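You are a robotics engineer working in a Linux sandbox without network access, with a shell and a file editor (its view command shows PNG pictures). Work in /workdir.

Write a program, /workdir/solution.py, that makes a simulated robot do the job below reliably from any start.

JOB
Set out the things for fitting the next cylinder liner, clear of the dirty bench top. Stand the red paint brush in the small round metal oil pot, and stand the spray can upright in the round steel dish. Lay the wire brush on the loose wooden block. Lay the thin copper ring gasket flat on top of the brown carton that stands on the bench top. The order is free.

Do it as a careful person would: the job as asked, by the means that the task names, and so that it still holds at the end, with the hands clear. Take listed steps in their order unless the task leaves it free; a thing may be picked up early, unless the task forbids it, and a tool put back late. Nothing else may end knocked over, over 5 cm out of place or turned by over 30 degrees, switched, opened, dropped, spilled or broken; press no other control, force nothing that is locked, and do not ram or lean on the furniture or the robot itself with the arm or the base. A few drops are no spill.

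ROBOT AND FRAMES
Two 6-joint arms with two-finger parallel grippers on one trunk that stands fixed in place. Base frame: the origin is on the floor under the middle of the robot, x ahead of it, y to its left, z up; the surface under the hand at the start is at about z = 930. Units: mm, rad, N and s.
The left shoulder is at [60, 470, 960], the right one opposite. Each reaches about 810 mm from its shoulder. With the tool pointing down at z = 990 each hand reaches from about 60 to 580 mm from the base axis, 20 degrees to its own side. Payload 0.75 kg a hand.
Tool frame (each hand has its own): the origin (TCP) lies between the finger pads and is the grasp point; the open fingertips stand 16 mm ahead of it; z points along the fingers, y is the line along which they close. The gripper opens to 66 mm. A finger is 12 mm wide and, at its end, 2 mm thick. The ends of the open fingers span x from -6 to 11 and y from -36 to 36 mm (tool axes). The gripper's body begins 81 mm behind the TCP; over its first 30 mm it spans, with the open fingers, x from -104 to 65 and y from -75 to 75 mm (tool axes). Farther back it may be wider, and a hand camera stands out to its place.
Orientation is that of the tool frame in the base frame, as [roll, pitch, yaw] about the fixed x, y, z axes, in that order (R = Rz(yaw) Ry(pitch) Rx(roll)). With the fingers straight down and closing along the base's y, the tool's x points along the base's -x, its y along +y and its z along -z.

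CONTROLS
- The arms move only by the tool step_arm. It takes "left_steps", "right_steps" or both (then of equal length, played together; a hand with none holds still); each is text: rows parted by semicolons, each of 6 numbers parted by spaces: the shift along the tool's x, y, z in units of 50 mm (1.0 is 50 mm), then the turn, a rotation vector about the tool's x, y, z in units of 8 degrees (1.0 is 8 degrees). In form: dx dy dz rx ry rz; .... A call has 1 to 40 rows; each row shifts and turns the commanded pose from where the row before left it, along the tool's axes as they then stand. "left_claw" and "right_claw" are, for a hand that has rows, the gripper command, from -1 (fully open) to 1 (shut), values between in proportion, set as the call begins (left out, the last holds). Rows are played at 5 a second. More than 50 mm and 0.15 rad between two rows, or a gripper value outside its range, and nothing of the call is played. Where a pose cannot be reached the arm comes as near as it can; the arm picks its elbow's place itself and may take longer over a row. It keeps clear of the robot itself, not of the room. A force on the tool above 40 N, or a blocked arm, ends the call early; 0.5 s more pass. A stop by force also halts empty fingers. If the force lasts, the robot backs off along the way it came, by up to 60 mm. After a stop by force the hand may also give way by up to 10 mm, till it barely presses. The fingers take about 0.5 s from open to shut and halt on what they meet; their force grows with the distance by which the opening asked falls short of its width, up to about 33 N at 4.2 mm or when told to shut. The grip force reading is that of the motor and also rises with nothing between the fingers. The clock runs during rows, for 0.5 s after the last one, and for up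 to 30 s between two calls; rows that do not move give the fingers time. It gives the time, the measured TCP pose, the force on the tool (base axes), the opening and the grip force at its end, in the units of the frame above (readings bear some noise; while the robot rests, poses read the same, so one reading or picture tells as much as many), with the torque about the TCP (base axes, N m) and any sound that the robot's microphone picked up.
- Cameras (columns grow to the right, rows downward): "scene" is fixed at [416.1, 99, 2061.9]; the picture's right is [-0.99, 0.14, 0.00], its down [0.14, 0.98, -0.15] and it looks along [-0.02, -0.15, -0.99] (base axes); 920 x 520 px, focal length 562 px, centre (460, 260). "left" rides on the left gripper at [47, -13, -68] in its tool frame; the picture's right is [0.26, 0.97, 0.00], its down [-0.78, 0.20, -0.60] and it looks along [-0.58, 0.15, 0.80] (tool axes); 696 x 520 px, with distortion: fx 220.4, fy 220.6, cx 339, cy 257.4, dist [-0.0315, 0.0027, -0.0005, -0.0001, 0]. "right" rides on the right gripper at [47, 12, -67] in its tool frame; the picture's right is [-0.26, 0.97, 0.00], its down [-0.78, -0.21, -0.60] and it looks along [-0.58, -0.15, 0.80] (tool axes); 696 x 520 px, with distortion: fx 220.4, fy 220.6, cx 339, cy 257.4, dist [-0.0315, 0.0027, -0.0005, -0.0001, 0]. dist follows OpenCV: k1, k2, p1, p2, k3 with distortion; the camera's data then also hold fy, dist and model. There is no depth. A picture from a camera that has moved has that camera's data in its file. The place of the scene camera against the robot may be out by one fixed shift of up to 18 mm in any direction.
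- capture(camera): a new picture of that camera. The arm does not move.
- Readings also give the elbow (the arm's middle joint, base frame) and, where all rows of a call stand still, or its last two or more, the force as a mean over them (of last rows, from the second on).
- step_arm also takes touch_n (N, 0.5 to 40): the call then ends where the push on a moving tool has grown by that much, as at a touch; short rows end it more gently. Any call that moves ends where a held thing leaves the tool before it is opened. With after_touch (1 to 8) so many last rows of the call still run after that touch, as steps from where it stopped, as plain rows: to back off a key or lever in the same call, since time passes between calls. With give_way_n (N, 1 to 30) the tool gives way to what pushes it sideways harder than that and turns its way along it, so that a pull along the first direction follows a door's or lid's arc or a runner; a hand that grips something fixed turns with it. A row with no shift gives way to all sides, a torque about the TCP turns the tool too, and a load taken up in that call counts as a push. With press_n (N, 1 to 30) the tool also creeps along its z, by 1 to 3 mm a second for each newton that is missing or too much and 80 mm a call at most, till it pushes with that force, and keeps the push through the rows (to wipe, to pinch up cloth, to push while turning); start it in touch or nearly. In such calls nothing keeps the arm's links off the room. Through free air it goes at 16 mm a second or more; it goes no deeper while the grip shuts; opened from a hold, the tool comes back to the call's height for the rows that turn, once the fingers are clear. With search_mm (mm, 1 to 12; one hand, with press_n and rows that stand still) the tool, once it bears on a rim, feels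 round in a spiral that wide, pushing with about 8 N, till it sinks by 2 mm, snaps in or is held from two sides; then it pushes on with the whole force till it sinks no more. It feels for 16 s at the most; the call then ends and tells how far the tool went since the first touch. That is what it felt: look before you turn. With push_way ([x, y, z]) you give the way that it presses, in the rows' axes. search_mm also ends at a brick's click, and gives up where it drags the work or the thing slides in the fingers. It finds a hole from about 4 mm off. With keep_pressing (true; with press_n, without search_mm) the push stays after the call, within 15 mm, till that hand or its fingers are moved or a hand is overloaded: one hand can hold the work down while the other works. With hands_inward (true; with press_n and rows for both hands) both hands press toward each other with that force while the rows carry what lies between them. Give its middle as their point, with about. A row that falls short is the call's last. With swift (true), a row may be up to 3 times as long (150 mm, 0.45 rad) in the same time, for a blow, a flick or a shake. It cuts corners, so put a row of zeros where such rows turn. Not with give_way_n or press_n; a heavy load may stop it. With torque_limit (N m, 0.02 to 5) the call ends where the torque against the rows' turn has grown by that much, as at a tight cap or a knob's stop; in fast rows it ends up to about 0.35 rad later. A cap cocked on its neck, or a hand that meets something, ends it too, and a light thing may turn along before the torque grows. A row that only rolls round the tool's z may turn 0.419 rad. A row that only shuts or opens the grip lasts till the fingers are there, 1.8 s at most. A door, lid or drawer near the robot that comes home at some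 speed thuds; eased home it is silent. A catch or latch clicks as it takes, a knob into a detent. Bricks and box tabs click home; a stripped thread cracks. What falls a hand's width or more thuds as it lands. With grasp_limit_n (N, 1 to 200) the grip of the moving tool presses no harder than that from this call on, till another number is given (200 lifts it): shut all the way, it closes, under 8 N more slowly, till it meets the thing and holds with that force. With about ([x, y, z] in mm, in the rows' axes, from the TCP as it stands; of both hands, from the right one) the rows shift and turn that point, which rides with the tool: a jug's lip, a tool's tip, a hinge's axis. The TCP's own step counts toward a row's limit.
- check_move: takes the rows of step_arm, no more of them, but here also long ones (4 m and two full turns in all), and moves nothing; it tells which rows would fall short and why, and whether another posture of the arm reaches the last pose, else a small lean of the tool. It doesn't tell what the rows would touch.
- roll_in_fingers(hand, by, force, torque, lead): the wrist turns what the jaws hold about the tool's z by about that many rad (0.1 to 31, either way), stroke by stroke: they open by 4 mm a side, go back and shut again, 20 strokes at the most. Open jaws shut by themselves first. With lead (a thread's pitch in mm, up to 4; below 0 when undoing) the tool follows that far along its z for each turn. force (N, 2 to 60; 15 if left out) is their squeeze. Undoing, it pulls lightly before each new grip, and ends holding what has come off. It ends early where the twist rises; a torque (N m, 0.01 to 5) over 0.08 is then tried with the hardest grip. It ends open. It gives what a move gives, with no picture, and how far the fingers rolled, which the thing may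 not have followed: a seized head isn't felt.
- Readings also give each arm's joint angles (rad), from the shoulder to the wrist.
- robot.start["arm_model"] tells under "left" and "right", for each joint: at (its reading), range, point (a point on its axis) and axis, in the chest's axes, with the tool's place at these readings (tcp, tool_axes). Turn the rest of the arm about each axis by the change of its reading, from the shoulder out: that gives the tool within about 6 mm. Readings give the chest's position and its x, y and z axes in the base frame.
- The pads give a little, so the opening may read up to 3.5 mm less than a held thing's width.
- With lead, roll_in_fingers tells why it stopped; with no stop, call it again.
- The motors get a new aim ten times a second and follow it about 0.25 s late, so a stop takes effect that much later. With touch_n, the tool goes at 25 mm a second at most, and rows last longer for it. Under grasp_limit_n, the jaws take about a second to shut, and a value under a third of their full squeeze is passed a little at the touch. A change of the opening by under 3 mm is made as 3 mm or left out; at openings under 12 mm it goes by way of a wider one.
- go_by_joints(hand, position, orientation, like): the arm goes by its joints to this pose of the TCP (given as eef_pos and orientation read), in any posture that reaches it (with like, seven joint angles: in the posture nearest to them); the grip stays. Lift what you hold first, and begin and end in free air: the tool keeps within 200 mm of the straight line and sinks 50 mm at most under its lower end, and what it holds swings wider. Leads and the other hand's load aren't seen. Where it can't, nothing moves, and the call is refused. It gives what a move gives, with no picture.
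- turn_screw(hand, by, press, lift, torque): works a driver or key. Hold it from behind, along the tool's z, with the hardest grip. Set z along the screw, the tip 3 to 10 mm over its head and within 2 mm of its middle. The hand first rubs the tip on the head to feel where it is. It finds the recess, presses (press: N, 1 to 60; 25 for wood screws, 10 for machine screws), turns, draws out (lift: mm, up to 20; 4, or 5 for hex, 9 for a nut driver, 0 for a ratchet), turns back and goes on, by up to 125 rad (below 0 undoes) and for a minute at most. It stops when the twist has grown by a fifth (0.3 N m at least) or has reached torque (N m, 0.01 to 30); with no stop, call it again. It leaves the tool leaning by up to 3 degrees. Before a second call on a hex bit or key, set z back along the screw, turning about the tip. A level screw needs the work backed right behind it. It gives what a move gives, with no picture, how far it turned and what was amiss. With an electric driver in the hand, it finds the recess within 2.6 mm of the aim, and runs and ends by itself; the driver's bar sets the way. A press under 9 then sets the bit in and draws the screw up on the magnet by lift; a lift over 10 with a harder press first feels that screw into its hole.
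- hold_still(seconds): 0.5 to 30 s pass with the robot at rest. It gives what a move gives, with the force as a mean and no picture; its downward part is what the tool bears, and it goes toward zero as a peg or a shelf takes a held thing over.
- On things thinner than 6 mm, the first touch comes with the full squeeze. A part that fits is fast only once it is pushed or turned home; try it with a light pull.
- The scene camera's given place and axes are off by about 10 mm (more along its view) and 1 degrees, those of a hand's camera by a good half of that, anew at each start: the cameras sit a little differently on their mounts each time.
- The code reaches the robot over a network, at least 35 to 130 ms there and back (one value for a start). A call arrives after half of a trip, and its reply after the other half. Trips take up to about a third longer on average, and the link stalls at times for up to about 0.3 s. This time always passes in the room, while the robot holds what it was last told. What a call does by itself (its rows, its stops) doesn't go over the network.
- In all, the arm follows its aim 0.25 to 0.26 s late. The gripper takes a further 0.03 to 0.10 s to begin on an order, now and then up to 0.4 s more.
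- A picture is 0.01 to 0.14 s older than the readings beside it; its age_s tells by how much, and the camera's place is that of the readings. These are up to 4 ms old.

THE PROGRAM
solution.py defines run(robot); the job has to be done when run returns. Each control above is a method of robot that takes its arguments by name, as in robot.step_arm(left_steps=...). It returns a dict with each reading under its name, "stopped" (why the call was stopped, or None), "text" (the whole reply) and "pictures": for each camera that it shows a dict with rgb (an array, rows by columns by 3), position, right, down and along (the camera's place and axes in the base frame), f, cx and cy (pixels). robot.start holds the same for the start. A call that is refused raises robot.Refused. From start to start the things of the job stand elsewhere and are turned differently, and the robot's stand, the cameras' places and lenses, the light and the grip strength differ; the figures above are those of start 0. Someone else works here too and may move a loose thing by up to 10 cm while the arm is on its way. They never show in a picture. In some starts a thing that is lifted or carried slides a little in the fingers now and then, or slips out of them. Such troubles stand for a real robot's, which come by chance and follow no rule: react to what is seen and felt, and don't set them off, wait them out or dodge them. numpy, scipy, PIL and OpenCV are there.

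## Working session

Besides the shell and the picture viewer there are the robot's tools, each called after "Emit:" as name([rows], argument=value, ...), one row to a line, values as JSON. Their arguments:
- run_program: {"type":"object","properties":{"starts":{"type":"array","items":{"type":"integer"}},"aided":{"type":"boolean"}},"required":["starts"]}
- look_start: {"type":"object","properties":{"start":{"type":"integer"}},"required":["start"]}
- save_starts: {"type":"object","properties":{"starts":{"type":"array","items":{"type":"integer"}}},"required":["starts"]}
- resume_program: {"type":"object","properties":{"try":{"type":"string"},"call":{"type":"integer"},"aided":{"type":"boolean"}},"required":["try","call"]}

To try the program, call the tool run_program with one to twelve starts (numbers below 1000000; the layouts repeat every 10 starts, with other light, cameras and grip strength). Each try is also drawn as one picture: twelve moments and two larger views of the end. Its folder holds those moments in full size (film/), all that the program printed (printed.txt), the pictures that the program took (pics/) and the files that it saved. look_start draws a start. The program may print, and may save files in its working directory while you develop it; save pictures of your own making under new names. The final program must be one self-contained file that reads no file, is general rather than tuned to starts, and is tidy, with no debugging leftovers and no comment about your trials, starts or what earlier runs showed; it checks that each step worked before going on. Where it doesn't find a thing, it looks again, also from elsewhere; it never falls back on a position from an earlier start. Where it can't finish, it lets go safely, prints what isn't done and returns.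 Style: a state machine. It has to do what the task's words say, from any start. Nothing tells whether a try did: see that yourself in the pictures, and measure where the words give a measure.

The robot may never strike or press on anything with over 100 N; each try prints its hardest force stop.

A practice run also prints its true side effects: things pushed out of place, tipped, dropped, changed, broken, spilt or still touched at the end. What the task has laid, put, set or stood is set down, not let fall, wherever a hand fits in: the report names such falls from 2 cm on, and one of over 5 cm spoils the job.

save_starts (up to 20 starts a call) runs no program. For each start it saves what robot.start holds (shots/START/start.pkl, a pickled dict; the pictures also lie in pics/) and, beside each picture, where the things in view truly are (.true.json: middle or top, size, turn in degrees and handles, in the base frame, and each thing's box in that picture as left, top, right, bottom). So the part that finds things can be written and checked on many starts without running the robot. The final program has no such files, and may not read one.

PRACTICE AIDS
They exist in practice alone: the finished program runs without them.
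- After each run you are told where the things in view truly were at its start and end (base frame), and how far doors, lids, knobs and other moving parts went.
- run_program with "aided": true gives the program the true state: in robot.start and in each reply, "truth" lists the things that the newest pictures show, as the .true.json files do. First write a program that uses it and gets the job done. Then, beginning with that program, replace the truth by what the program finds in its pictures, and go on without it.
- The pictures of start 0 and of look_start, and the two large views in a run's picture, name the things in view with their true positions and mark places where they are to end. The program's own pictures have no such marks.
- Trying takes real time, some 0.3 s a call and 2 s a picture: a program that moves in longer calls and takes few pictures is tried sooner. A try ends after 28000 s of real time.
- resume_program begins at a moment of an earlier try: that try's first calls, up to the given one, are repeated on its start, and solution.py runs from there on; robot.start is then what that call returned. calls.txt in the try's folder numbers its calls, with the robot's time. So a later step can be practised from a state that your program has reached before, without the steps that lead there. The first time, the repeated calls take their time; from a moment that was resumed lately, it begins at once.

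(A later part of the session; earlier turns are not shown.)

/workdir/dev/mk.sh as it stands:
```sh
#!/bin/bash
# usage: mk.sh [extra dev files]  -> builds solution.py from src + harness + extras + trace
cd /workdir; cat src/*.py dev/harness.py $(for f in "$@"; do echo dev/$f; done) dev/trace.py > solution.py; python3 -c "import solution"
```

```bash
cd /workdir && cat src/45_looks.py src/50_sight.py
```

```text
# --------------------------------------------------------------------------
# What the things look like: points on their edges, and spots of colour
# --------------------------------------------------------------------------

RED, WOOD, OIL, STEEL, PALE, COPPER, WOOD_OR_STEEL = range(7)
ALL_ROUND, OUTSIDE = (-2.0, 2.0), (0.0, 2.0)


def edge(corners, bulge=0.0, sides=ALL_ROUND, spacing=8.0):
    """Rows of point, direction, outward, bulge and sides along a line that runs anticlockwise.

    A rounded edge shows at its bulge from the point. The sides bound the outward part of the
    directions from which it shows."""
    corners = np.asarray(corners, float)
    way = np.r_[0, np.cumsum(np.linalg.norm(np.diff(corners, axis=0), axis=1))]
    marks = np.linspace(0, way[-1], int(way[-1] / spacing) + 2)
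    points = np.stack([np.interp(marks, way, column) for column in corners.T], -1)
    along = unit(np.diff(points, axis=0))
    outward = np.cross(along, UP)
    middles = (points[1:] + points[:-1]) / 2 - bulge * outward
    return np.c_[middles, along, outward, np.tile([bulge, *sides], (len(along), 1))]


def rim(radius, height, **options):
    corners = on_plane(circle(radius, 90), height)
    return edge(np.r_[corners, corners[:1]], **options)


def flanks(radius, bottom, top, **options):
    return np.concatenate([edge([(0, 0, bottom), (0, 0, top)], side * radius, **options) for side in (1, -1)])


def contour(half_widths, height, **options):
    """The outline of a thing that is alike on both sides of its x axis."""
    right = [(x, -half, height) for x, half in half_widths]
    return edge(right + [(x, -y, z) for x, y, z in right[::-1]] + right[:1], **options)


def on_faces(lines, heights):
    """Edges that are drawn on the underside and on the top of a flat thing."""
    faces = []
    for height, outward in zip(heights, (-UP, UP)):
        face = np.concatenate([edge(on_plane(line, height), sides=(0.1, 2.0), spacing=2.5) for line in lines])
        face[:, 6:9] = outward
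        faces.append(face)
    return np.concatenate(faces)


def spots(colour, points, weight=1.0):
    """Rows of point, colour and weight; a weight below zero means that the colour is absent."""
    return np.c_[points, np.tile([colour, weight / len(points)], (len(points), 1))]


def patch(xs, ys, height):
    return [(x, y, height) for x in xs for y in ys]


@dataclass
class Look:
    """Edges and spots in a thing's frame. The first spot's colour picks it out of a whole picture."""

    edges: np.ndarray
    spots: np.ndarray
    doubt: float            # the score that a mere likeness reaches
    period: float = 0.0     # the turn about z after which it looks the same; zero if it is round
    mishaps: tuple = ()     # the rolls and pitches, in degrees, with which it may lie after a fall


LOOKS = {
    CARTON: Look(contour([(-95, 95), (95, 95)], 70, spacing=10),
                 spots(WOOD, patch((0, -80, 80), (0, -80, 80), 70)), 0.45, np.pi / 2),
    BLOCK: Look(np.r_[contour([(-117.5, 25), (117.5, 25)], 40),
                      contour([(-117.5, 25), (117.5, 25)], 0, sides=OUTSIDE, spacing=16)],
                spots(WOOD, patch((0, -55, 55, -105, 105), (0, -16, 16), 40)), 0.5, np.pi),
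    WIRE_BRUSH: Look(np.r_[contour([(-133, 3), (-130, 8), (-122, 11), (-80, 10.7), (-20, 9), (0, 14), (10, 14.7),
                                    (115, 14.5), (127, 10), (133, 3)], 33, bulge=6, spacing=6),
                           contour([(0, 11), (128, 11)], 2, sides=OUTSIDE, spacing=10)],
                     np.r_[spots(WOOD, patch((0, -115, -90, -60, -30, 30, 60, 90, 120), (0,), 34), 0.8),
                           spots(WOOD_OR_STEEL, patch((15, 40, 65, 90, 115), (0,), 16), 0.4)],
                     0.5, 2 * np.pi, tuple(itertools.product((83, -83, 180, 0), (0, 14, -14)))),
    RING: Look(np.r_[rim(96, 1), rim(86, 1)], spots(COPPER, on_plane(circle(91, 24), 2), 0.5),
               0.17, 0.0, ((0, 12), (0, 22), (0, 32), (0, 45))),
    PAINT_BRUSH: Look(np.r_[contour([(-89, 3.5), (-85, 8.2), (-82, 10), (-76, 11.2), (-63, 12.3), (-49, 11), (-35, 8.7),
                                     (-22, 7.7), (-13, 10.1), (-1, 15.6), (8, 17.8), (16, 20.5), (45, 20.6), (88, 20)],
                                    6.5, bulge=6.5, spacing=4),
                            on_faces([[(14.6, -14), (14.6, 14)], [(44.2, -8), (44.2, 8)]], (-0.4, 13.4)),
                            on_faces([circle(3.3, 12) + (-78, 0)], (1.6, 11.4))],
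                      np.r_[spots(RED, patch((-62, -72, -50, -30, -10, 5), (0,), 7) + patch((-62, 4), (-7, 7), 7)),
                            spots(RED, patch((-100, 28, 65), (0,), 7), -0.3)],
                      0.42, 2 * np.pi, ((0, 20), (0, -20), (0, 38), (0, -38))),
    POT: Look(np.r_[rim(43.3, 60, spacing=6), rim(40.8, 60, spacing=6), rim(40.3, 17, sides=(-2, 0.08), spacing=6),
                    flanks(43, 0, 60)],
              spots(OIL, on_plane(np.r_[[(0, 0)], circle(20, 6)], 17), 0.7), 0.38),
    DISH: Look(np.concatenate([rim(74.5, 42), rim(71.5, 42), rim(61, 14, sides=(-2, 0.4), spacing=5)]
                              + [edge(on_plane([spoke / 8, spoke], 14), spacing=6) for spoke in circle(24, 12)]),
               np.r_[spots(STEEL, on_plane(np.r_[circle(62, 12), circle(30, 6)], 40), 0.6),
                     spots(STEEL, on_plane(circle(105, 12), 0), -0.3)], 0.3),
    CAN: Look(np.r_[flanks(32.5, 0, 146), rim(32.5, 4, sides=OUTSIDE, spacing=10),
                    rim(32.5, 123, sides=OUTSIDE, spacing=14), rim(32.5, 145.3, sides=(-0.4, 2), spacing=10),
                    flanks(18.4, 172, 196, spacing=2), rim(18.6, 171.7, sides=(-0.4, 2), spacing=3.5),
                    contour([(-19.5, 13), (19.5, 13)], 209.5, bulge=3.5, spacing=4)],
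              np.r_[spots(RED, on_plane(np.r_[[(0, 0)], circle(15, 8)], 182), 0.7),
                    spots(PALE, patch((-12, 0, 12), (0,), 210), 0.4), spots(RED, on_plane(circle(30, 6), 110), -0.3)],
              0.42, np.pi, ((0, 90), (90, 0), (0, 72))),
}


class Cover:
    """For each pixel of a view, the height up to which things are hidden, and whether an edge there is news."""

    def __init__(self, view):
        self.view = view
        self.heights, self.news = np.zeros(view.rgb.shape[:2], np.float32), np.ones(view.rgb.shape[:2], np.uint8)

    def outline(self, points):
        ahead = (points - self.view.position) @ self.view.pose[:3, 2] > 5
        return [cv2.convexHull(self.view.project(points[ahead]).round().astype(np.int32))] if ahead.any() else []

    def hide(self, points, height=1e4):
        cv2.fillPoly(self.heights, self.outline(points), float(height))

    def hide_balls(self, centres, radii):
        for centre, radius in zip(centres, radii):
            self.hide(centre + on_plane(circle(radius, 12), 0) @ self.view.pose[:3, :3].T)

    def with_things(self, poses):
        cover = Cover(self.view)
        hulls = [apply(pose, solid.hull()) for thing, pose in poses.items() if thing is not RING
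                 for solid in thing.solids]
        for hull in sorted(hulls, key=lambda hull: hull[:, 2].max()):
            cover.hide(hull, hull[:, 2].max() - 3)
        cover.heights = np.maximum(cover.heights, self.heights)
        for box in poses.keys() & {BLOCK, CARTON}:
            hull = apply(poses[box], box.hull)
            cv2.polylines(cover.news, self.outline(hull) + self.outline(hull[1::2]), True, 0, 2)
        return cover

    def shows(self, points, pixels):
        return self.view.holds(pixels) & (points[..., 2] > nearest(self.heights, pixels))


class Picture:
    """A view, made ready for trying poses of things against it."""

    def __init__(self, view, tint, robot):
        self.view, self.robot, self.cover = view, robot, robot
        red, green, blue = cv2.split(np.log(cv2.GaussianBlur(view.rgb.astype(np.float32), (0, 0), 0.6) + 12) - tint)
        light, reddish, yellowish = (red + green + blue) / 3, red - green, green - blue
        warm = reddish + yellowish
        wood = ramp(warm + 0.15 * light, 0.07, 0.17) * ramp(np.abs(reddish - yellowish + 0.05), 0.3, 0.18) * ramp(light, -0.5, -0.25)
        steel = np.maximum(ramp(light, -0.2, -0.55), ramp(warm, -0.03, -0.12))
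        self.colours = np.dstack([
            ramp(reddish - np.maximum(2 * yellowish, -0.7 * yellowish), 0.03, 0.22) * ramp(light, -1.5, -1.1),
            wood,
            ramp(yellowish - reddish, 0.2, 0.4),
            steel,
            ramp(light, 0.15, 0.45) * ramp(warm, 0.12, 0.04),
            np.maximum(ramp(warm, 0.15, 0.4), 0.7 * ramp(light, 0.35, 0.55)),
            np.maximum(wood, steel)])
        gloom = ramp(light, -0.7, -1.0)[..., None] * np.isin(np.arange(7), (RED, WOOD, OIL, COPPER))
        self.colours = np.maximum(self.colours, 0.5 * gloom, dtype=np.float32)
        channels = np.dstack([light, 1.2 * reddish, 1.2 * yellowish])
        across, down = cv2.Scharr(channels, -1, 1, 0) / 32, cv2.Scharr(channels, -1, 0, 1) / 32
        strongest = cv2.dilate((across ** 2 + down ** 2).sum(-1), np.ones((3, 3), np.uint8)) + 0.075 ** 2
        self.slants = np.dstack([(down ** 2 - across ** 2).sum(-1), -2 * (across * down).sum(-1)]) / strongest[..., None]
        self.blurred, self.light = {0: self.slants}, light

    def edges(self, scale, place):
        """The directions of edges as doubled angles, blurred by about this many mm at a place."""
        pixels = scale * self.view.focal[0] / np.linalg.norm(place - self.view.position)
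        level = int(np.clip(np.round(2 * np.log2(pixels)), 0, 8))
        if level not in self.blurred:
            width = 2 ** (level / 2)
            self.blurred[level] = cv2.GaussianBlur(self.slants, (0, 0), np.sqrt(width ** 2 - 1)) * width ** 0.9
        return self.blurred[level]

    def near(self, points, colour):
        """Which points lie close to some of a colour."""
        pixels = self.view.project(points)
        widened = cv2.dilate(np.ascontiguousarray(self.colours[..., colour]), np.ones((9, 9), np.uint8))
        return self.view.holds(pixels) & (nearest(widened, pixels) > 0.6)

    def colour_score(self, look, poses):
        points = apply(poses, look.spots[:, :3])
        pixels = self.view.project(points)
        found = nearest(self.colours, pixels, look.spots[:, 3].astype(int))
        return ((2 * found - 1) * self.cover.shows(points, pixels)) @ look.spots[:, 4]

    def edge_score(self, look, poses, scale):
        """For each pose, the share of the thing's edges that is found, and the share that is in sight."""
        probes = look.edges[::max(1, round(scale / 2.5))]
        points, along, outward, bulge, sides = np.split(probes, [3, 6, 9, 10], 1)
        eyes = np.einsum("ni,nij->nj", self.view.position - poses[:, :3, 3], poses[:, :3, :3])
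        rays = eyes[:, None] - points
        aside = np.cross(along, rays)
        tangent = np.sqrt(np.maximum((aside ** 2).sum(-1, keepdims=True) - bulge ** 2, 1))
        points = points + bulge * aside / tangent * np.sign((aside * outward).sum(-1, keepdims=True) + 1e-9)
        rays = unit(rays)
        places = apply(poses, points)
        pixels = self.view.project(places)
        dx, dy = np.moveaxis(unit(self.view.project(apply(poses, points + along)) - pixels), -1, 0)
        slants = sample(self.edges(scale, poses[:, :3, 3].mean(0)), pixels)
        found = np.clip(slants[..., 0] * (dx * dx - dy * dy) + slants[..., 1] * 2 * dx * dy, -0.5, 1)
        side = (rays * outward).sum(-1)
        facing = ramp(np.minimum(side - sides[:, 0], sides[:, 1] - side), 0, 0.15)
        weights = self.cover.shows(places, pixels) * facing * np.linalg.norm(np.cross(along, rays), axis=-1)
        return (found * weights * nearest(self.cover.news, pixels)).mean(1), weights.mean(1)


# --------------------------------------------------------------------------
# Sight: finding the things in the pictures
# --------------------------------------------------------------------------

class Sight:
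    """Takes pictures and keeps the world's poses up to date."""

    FLAT, FREE = np.array([6, 6, 0, 0, 0, 0.06]), np.array([8, 8, 0, 0.12, 0.12, 0.08])
    GONE, SEEN, SURE = -0.04, 0.03, 0.11    # merits that refute a pose, that bear it out, and that rule out a mishap
    PUSH, FALL = 170.0, 450.0               # how far a thing is sought after a push, and after a fall
    TOP = Grid((180, -700), (820, 700), 8.0)

    def __init__(self, robot, arms, calibration, world):
        self.robot, self.arms, self.calibration, self.world = robot, arms, calibration, world
        self.tints, self.missing = collections.defaultdict(list), list(THINGS)
        self.random = np.random.default_rng(0)

    def capture(self, arm=None):
        """A new view from an arm's camera, or from the scene camera."""
        camera = arm.side if arm else "scene"
        view = View(self.robot.capture(camera=camera)["pictures"][camera])
        if arm:
            return view.at(arm.camera_pose(arm.read_joints(), arm.offsets, arm.mount))
        return view.at(self.calibration.scene_pose())

    def picture(self, arm=None, view=None):
        view = view or self.capture(arm)
        robot = Cover(view)
        for each in self.arms:
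            fingers = apply(each.pose, finger_points(each.opening))
            for finger in np.split(fingers, 2):
                robot.hide(finger)
            if each is not arm:
                robot.hide_balls(*each.balls(each.joints))
        bench = on_plane(self.TOP.points[self.TOP.points[..., 0] > 330][None], BENCH)
        pixels = view.project(bench)
        bare = robot.with_things(self.world.poses).shows(bench, pixels)
        if bare.sum() > 300 or not self.tints[arm]:
            self.tints[arm].append(np.median(np.log(sample(view.rgb, pixels)[bare] + 12.0), 0))
        return Picture(view, np.median(self.tints[arm], 0).astype(np.float32), robot)

    def single_out(self, thing, pictures):
        """Let the other things hide what lies behind them."""
        others = {other: pose for other, pose in self.world.poses.items() if other is not thing}
        for picture in pictures:
            picture.cover = picture.robot.with_things(others)

    @staticmethod
    def merit(thing, pictures, poses, scale=1.0, doubt=1.0):
        """How well each pose explains the pictures; what is hidden counts for nothing.

        A pose that was expected, rather than picked from many, calls for less doubt."""
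        total = 0.0
        for picture in pictures:
            found, in_sight = picture.edge_score(LOOKS[thing], poses, scale)
            total += found - doubt * LOOKS[thing].doubt * in_sight + 0.2 * picture.colour_score(LOOKS[thing], poses)
        return total

    def refine(self, thing, pictures, pose, frame, spread, stiffness=0.002):
        """The pose that a search from coarse to fine finds near a pose, by moves of a frame.

        With no spread in height, the thing keeps resting on the same level."""
        def moved(trials):
            poses = frame @ from_vector(trials * spread) @ inverse(frame) @ pose
            if not spread[2]:
                poses[:, 2, 3] += thing.lowest(pose) - thing.lowest(poses)
            return poses

        mean, covariance, weights = np.zeros(6), np.eye(6), np.linspace(1, 0.2, 14)
        for scale in np.geomspace(6, 0.7, 2 + 2 * np.count_nonzero(spread)):
            trials = np.r_[[mean], self.random.multivariate_normal(mean, covariance, 120)]
            merits = self.merit(thing, pictures, moved(trials), scale, 0.3) - stiffness * (trials ** 2).sum(1)
            best = trials[np.argsort(-merits)[:len(weights)]]
            previous, mean = mean, np.average(best, 0, weights)
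            gaps = best - 0.4 * previous - 0.6 * mean
            covariance = 0.8 * (gaps.T * weights) @ gaps / weights.sum() + 0.1 * covariance
        return moved(mean[None])[0]

    def strewn(self, thing, pictures, attitude, places):
        """The poses over these places whose colours fit best, of a thing that rests in some attitude."""
        look, upright = LOOKS[thing], attitude[2, 2] > 0.999
        support = functools.partial(self.world.support, thing if upright else None)
        outline = apply(attitude, thing.hull)
        anchor = apply(attitude, look.spots[0, :3])[0] * (look.period > 0)
        resting = shift(-anchor[0], -anchor[1], -thing.lowest(attitude)) @ attitude
        if look.period:
            heights = support(places) + anchor[2] + resting[2, 3]
            places = places[np.max([picture.near(np.c_[places, heights], int(look.spots[0, 3]))
                                    for picture in pictures], 0)]
        span = look.period if upright else 2 * np.pi
        poses, scores = [], []
        for angle in np.linspace(0, span, int(span * np.abs(outline[:, :2]).max() / 12) + 1, endpoint=False):
            batch = np.tile(turn_z(angle) @ resting, (len(places), 1, 1))
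            batch[:, :2, 3] += places
            batch[:, 2, 3] += support(batch[:, :2, 3])
            score = sum(picture.colour_score(look, batch) for picture in pictures)
            best = np.argsort(-score)[:200 if span else 2500]
            poses.append(batch[best])
            scores.append(score[best])
        poses = np.concatenate(poses)[np.argsort(-np.concatenate(scores))[:2500]]
        return poses[self.world.has_room(thing, poses)]

    def refined(self, thing, pictures, poses, spread, count):
        """A few unlike poses of those that fit best, each refined."""
        results = []
        if len(poses):
            poses = poses[np.argsort(-self.merit(thing, pictures, poses, 6))]
        while len(poses) and len(results) < count:
            results.append(self.refine(thing, pictures, poses[0], shift(*apply(poses[0], thing.hull).mean(0)), spread))
            marks = apply(poses, LOOKS[thing].edges[::12, :3])
            poses = poses[np.linalg.norm(marks - marks[0], axis=-1).max(1) > 25]
        return results

    def potted(self):
        """The poses in which the paint brush can stand in the pot."""
        return np.array([in_pot(self.world, side, 31 - 56 * np.tan(lean), lean) @ turn_x(face) @ BRUSH_FOOT
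                         for side in np.radians(range(0, 360, 12)) for lean in np.radians([4, 15, 28, 40, 50])
                         for face in np.radians([0, 45, 90, 135])])

    def find(self, thing, pictures, reach):
        """Note where a thing is, within some reach of where it was; tells whether it is seen or at least not gone."""
        self.single_out(thing, pictures)
        look, last = LOOKS[thing], self.world.poses.get(thing)
        places = self.TOP.points[self.TOP.points[..., 0] > self.world.edge]
        flat = self.FLAT * [1, 1, 1, 1, 1, look.period and 100 / np.abs(thing.hull[:, :2]).max()]
        ranked = []

        def expect(pose, least, bonus):
            if self.merit(thing, pictures, pose[None], 1.5, 0.5)[0] > least:
                ranked.append((max(self.merit(thing, pictures, pose[None])[0], self.SEEN) + bonus, pose))

        def consider(poses, spread, count, handicap=0.0):
            for pose in self.refined(thing, pictures, poses, spread, count):
                merit = self.merit(thing, pictures, pose[None])[0] - handicap
                if merit > self.SEEN:
                    ranked.append((merit, pose))

        if last is not None:
            places = places[np.linalg.norm(places - last[:2, 3], axis=1) < reach]
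            spread, bonus = (flat, 0.06) if last[2, 2] > 0.99999 else (self.FREE / 2, 0.0)
            expect(self.refined(thing, pictures, last[None], spread, 1)[0], self.SEEN, bonus)
            if thing not in self.missing:
                expect(last, self.GONE, bonus + 0.015)
        strewn = self.strewn(thing, pictures, np.eye(4), places)
        raised = strewn[:, 2, 3] > BENCH + 1
        consider(strewn[~raised], flat, 3)
        consider(strewn[raised], flat, 2, 0.06 if last is None or last[2, 3] < BENCH + 10 else 0.0)
        if thing is PAINT_BRUSH and POT in self.world.poses:
            consider(self.potted(), self.FREE / 2, 2)
        if last is not None and reach > self.PUSH and all(rank < self.SURE for rank, _ in ranked):
            for roll, pitch in np.radians(look.mishaps):
                consider(self.strewn(thing, pictures, turn_y(pitch) @ turn_x(roll), places), self.FREE, 1, 0.07)
        if ranked:
            self.world.poses[thing] = max(ranked, key=lambda option: option[0])[1]
        return bool(ranked)

    def seek(self, arm):
        """Look for what is missing from the scene and from a hand."""
        pictures = [self.picture(), self.picture(arm)]
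        self.missing = [thing for thing in self.missing if not self.find(thing, pictures, np.inf)]

    def watch(self, thing, arm):
        """Look at a thing from the scene and from a hand till it lies still; gives how far it has moved.

        That is infinite if the thing is gone."""
        first = self.world.poses[thing]
        for _ in range(6):
            before = self.world.poses[thing]
            if not self.find(thing, [self.picture(), self.picture(arm)], self.PUSH):
                return np.inf
            if thing.moved(before, self.world.poses[thing]) < 5:
                break
            arm.rest(4)
        return thing.moved(first, self.world.poses[thing])

    def in_hand(self, thing, arm, grip, spread):
        """The pose of a held thing in the tool frame, or None if it is not there."""
        pictures = [self.picture(), self.picture(arm)]
        self.single_out(thing, pictures)
        poses = np.array([arm.pose @ grip] + [self.refine(thing, pictures, arm.pose @ grip, arm.pose, wide * np.array(spread),
                                                          0.004 * wide ** 2) for wide in (1, 2)])
        merits = self.merit(thing, pictures, poses, 1.5, 0.3) + [0.05, 0, 0]
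        return inverse(arm.pose) @ poses[merits.argmax()] if merits.max() > 0.05 else None

    def survey(self):
        """Look over the whole bench with the scene camera."""
        picture = self.picture()
        self.calibration.draw_chart(picture.view)
        self.world.edge = self.front_edge(picture)
        self.missing = [thing for thing in THINGS if not self.find(thing, [picture], self.FALL)]
        self.world.clutter = self.clutter(picture)

    def front_edge(self, picture):
        """Coming from the back, the first long straight step from the bench's light into the dark."""
        grid = Grid((140, -420), (440, 420), 1.5)
        pixels = grid.pixels(picture.view, BENCH)
        steps = np.gradient(cv2.blur(sample(picture.light, pixels), (3, 15)), axis=1)
        steps[~picture.robot.shows(on_plane(grid.points, BENCH), pixels)] = 0
        strength = np.median(cv2.dilate(steps, np.ones((1, 5), np.uint8)), 0)
        last = np.flatnonzero(strength > 0.5 * strength.max())[-1]
        near = np.s_[max(last - 8, 0):last + 1]
        return np.average(grid.points[0, near, 0], weights=np.maximum(steps[:, near].mean(0), 1e-6) ** 2)

    def clutter(self, picture):
        """The view, and how many pixels each of its pixels is from any outline that no known thing explains."""
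        smooth = cv2.medianBlur(picture.light, 3)
        slope = np.hypot(cv2.Scharr(smooth, -1, 1, 0), cv2.Scharr(smooth, -1, 0, 1)) / 32
        known = picture.robot.with_things({})
        for thing, pose in self.world.poses.items():
            known.hide(apply(pose, thing.hull))
        front = self.world.edge
        known.hide(on_plane([(x, y) for x in (front, front - 500) for y in (-1200, 1200)], BENCH))
        unknown = cv2.dilate(known.heights, np.ones((11, 11), np.uint8)) == 0
        outlines = (((slope > 0.12) | (smooth < -1.3)) & unknown).astype(np.uint8)
        _, labels, statistics, _ = cv2.connectedComponentsWithStats(outlines)
        large = outlines * (statistics[labels, cv2.CC_STAT_AREA] > 30)
        return picture.view, cv2.distanceTransform(1 - large, cv2.DIST_L2, 3)
```

```bash
cd /workdir && cat dev/harness.py dev/trace.py dev/sm.sh dev/ed.py; ls runs
```

```text
# ---- development harness (not part of the final program)
import pickle as _pickle, sys as _sys, traceback as _tb, time as _time
np.set_printoptions(precision=2, suppress=True, linewidth=220)
class _Recorder:
    def __init__(s, robot):
        s._r = robot; s.Refused = robot.Refused; s.start = robot.start; s.log = [('start', {}, s._slim(robot.start))]; s.known = {}
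        s._note(robot.start)
    def _slim(s, r):
        e = {k: v for k, v in r.items() if k not in ('pictures', 'text')}
        e['pictures'] = {c: dict(p) for c, p in r.get('pictures', {}).items()}
        return e
    def _note(s, r):
        for t in r.get('truth', []) or []: s.known[t['name']] = t
    def __getattr__(s, name):
        def call(**k):
            try: r = getattr(s._r, name)(**k)
            except s.Refused as e:
                s.log.append((name, k, {'refused': str(e)})); raise
            e = s._slim(r); e['mark'] = s.__dict__.get('mark'); s.log.append((name, k, e)); s._note(r); return r
        return call
_OUT = []
def say(*a):
    _OUT.append(' '.join(str(x) for x in a))
def _wrap(main):
    def run(robot):
        rec = _Recorder(robot); t0 = _time.process_time()
        try: main(rec)
        except Exception:
            say(_tb.format_exc()); print(_tb.format_exc()[-1200:])
        finally:
            say('cpu', _time.process_time() - t0)
            _pickle.dump(rec.log, open('log.pkl', 'wb')); open('notes.txt', 'w').write('\n'.join(_OUT) + '\n')
    return run

import io as _io, os as _os, json as _json, glob as _glob, types as _types
_SNAPS={}; _BIG={}
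_NAMES={'paint brush':PAINT_BRUSH,'oil pot':POT,'spray can':CAN,'steel parts dish':DISH,'wire brush':WIRE_BRUSH,'wooden block':BLOCK,'copper gasket':RING,'liner seals box':CARTON}
_TNAME={v:k for k,v in _NAMES.items()}
class _P(_pickle.Pickler):
    def persistent_id(s,o):
        if isinstance(o,_Recorder): return ('robot',)
        if isinstance(o,Thing): return ('thing',o.name)
        if isinstance(o,State): return ('state',o.name)
        if isinstance(o,type) and globals().get(o.__name__) is o and o.__module__==__name__: return ('class',o.__name__)
        if isinstance(o,np.ndarray) and o.size>100000:
            _BIG[id(o)]=o; return ('big',id(o))
class _U(_pickle.Unpickler):
    def persistent_load(s,k):
        if k[0]=='robot': return s.robot
        if k[0]=='big': return s.big[k[1]]
        if k[0]=='class': return globals()[k[1]]
        if k[0]=='state': return State[k[1]]
        return [t for t in list(globals().values()) if isinstance(t,Thing) and t.name==k[1]][0]
def _snap(m,name):
    b=_io.BytesIO(); _P(b).dump(m); _SNAPS[len(m.robot.log)-1+m.robot.base]=(name,b.getvalue(),dict(m.robot.known))
def _desc(robot,th,P):
    c=apply(P,[0,0,(199 if th is CAN else th.height)/2])[0]; s='%s %s yaw %d tilt %d'%(th.name,c.round().astype(int).tolist(),np.degrees(bearing(P[:,0])),np.degrees(np.arccos(min(P[2,2],1))))
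    t=robot.known.get(_TNAME[th])
    if t: s+='  ERR %s true yaw %s tilt %s z %s'%((c-t['centre']).round().astype(int).tolist(),t['yaw'],t['tilt'],t['foot_top_z'])
    return s
def _trace():
    def wrap_state(name):
        f=getattr(Machine,name)
        def g(self):
            say('==',name,len(self.robot.log)-1+self.robot.base,type(self.errand).__name__,self.arm.side if self.arm else '')
            self.robot.mark=(name,type(self.errand).__name__); _snap(self,name); t=_time.process_time()
            try:
                r=f(self)
                if name in('choose','carry') and self.plan: say('    plan cost %.1f'%self.plan.cost,'cpu %.1f'%(_time.process_time()-t))
                return r
            except Setback as e:
                say('!! SETBACK',name,e); raise
        setattr(Machine,name,g)
    for s in State:
        if hasattr(Machine,s.name.lower()): wrap_state(s.name.lower())
    play=Arm.play
    def p(a,stops,**k):
        try: return play(a,stops,**k)
        finally:
            P=a.pose; T=a.forward(stops[-1]); a.robot.log[-1][2]['model']=dict(side=a.side,pose=P,goal=np.array(stops[-1]),aim=a.solve(a.aim),read=a.read_joints(),trend=a.trend.copy(),trim=a.trims.copy(),burden=a.burden,offsets=a.offsets.copy(),rows=len(stops))
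            say('  ',len(a.robot.log)-1+a.robot.base,a.side[0],len(stops),'t',a.reading['time_s'],P[:3,3].round(1),'err',(P[:3,3]-T[:3,3]).round(1),np.degrees(to_vector(P@inverse(T))[3:]).round(1),'F',a.read('wrist_force'),'w',a.opening,a.read('grasp_force'),a.reading.get('stopped') or '',a.reading.get('sound',''))
    Arm.play=p
    find=Sight.find
    def f(s,thing,pictures,reach):
        last=s.world.poses.get(thing); before={t.name:p for t,p in s.world.poses.items()}; ok=find(s,thing,pictures,reach); P=s.world.poses.get(thing)
        m=s.merit(thing,pictures,P[None])[0] if P is not None else -1
        s.robot.log[-1][2].setdefault('finds',[]).append(dict(thing=thing.name,merit=m,pose=P,last=last,poses=before,edge=s.world.edge,scene=s.calibration.scene_pose(),ok=ok))
        if not ok: say('    find m %.2f moved 999'%m,thing.name,'NOT FOUND')
        elif len(pictures)>1 or last is None or thing.moved(last,P)>3 or m<0.1: say('    find m %.2f'%m,'moved %.0f'%(thing.moved(last,P) if last is not None else -1),_desc(s.robot,thing,P))
        return ok
    Sight.find=f
    in_hand=Sight.in_hand
    def h(s,thing,arm,grip,spread):
        g=in_hand(s,thing,arm,grip,spread); s.robot.log[-1][2]['in_hand']=dict(thing=thing.name,before=grip,after=g,tool=arm.pose,poses={t.name:p for t,p in s.world.poses.items()})
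        say('    in_hand expected',_desc(s.robot,thing,arm.pose@grip))
        if g is None: say('    in_hand GONE')
        elif g is not grip: say('    in_hand seen    ',_desc(s.robot,thing,arm.pose@g))
        return g
    Sight.in_hand=h
    add=Calibration.add
    def a(s,arm,view):
        r=add(s,arm,view)
        if not r: say('    sighting failed')
        return r
    Calibration.add=a
_trace()
def main(robot):
    robot.base=0
    if 'arm_model' not in robot.start or robot.start['time_s']>0:
        cfg=_json.load(open('/workdir/dev/resume.json')); snaps,big=_pickle.load(open(_glob.glob('/workdir/runs/'+cfg['run']+'*')[0]+'/snaps.pkl','rb'))
        name,data,known=snaps[cfg['call']]; u=_U(_io.BytesIO(data)); u.robot=robot; u.big=big; m=u.load(); robot.known.update(known); robot.base=cfg['call']
        go=(lambda: experiment(m)) if 'experiment' in globals() else (lambda: m.run(State[name.upper()]))
    else:
        m=Machine(robot); go=m.run
    try: go()
    finally:
        _pickle.dump(dict(scene=m.calibration.scene_pose(),arms={a.side:(a.offsets,a.mount,a.lens) for a in m.arms}),open('cal.pkl','wb'))
        if _SNAPS: _pickle.dump((_SNAPS,_BIG),open('snaps.pkl','wb'))
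run=_wrap(main)
#!/bin/bash
# brief of runs: sm.sh 015
for d in /workdir/runs/$1*; do echo "#### $(basename $d)"; grep -v -E '^ +[0-9]+ [lr] ' $d/notes.txt | awk '/== choose/{f=1} f' | awk '/^== approach/{printf "%s%s/%s(%s) ", "\n", $4,$5,$3; next} /^== (search|recover|put_back|calibrate)/{printf "[%s %s] ", $2,$3; next} /SETBACK|GONE|Traceback|Error/{printf "{%s} ", substr($0,1,90); next} /find m/{ if ($5>12 || $3<0.0) printf "\n      %s", substr($0,5,135); next} /^cpu/{print "\n" $0}'; done
def sub(p,pairs):
    p='/workdir/src/'+p; s=open(p).read()
    for a,b in pairs:
        if isinstance(a,tuple): a=s[s.index(a[0]):s.index(a[1],s.index(a[0])) if a[1] else None]
        assert s.count(a)==1,(p,a,s.count(a)); s=s.replace(a,b)
    open(p,'w').write(s)
002_start0
003_start18
003_start28
003_start8
004_start0
005_start0
006_start0
007_start1
007_start2
007_start3
007_start4
008_start3
009_start3
010_start1
010_start2
010_start5
010_start7
011_start2
012_start2
013_start7
014_start3
014_start4
015_start10
015_start3
015_start6
015_start7
015_start8
015_start9
016_start21
016_start22
016_start24
016_start25
016_start26
016_start27
```

```bash
cd /workdir && dev/mk.sh
```

```text
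(no output)
```

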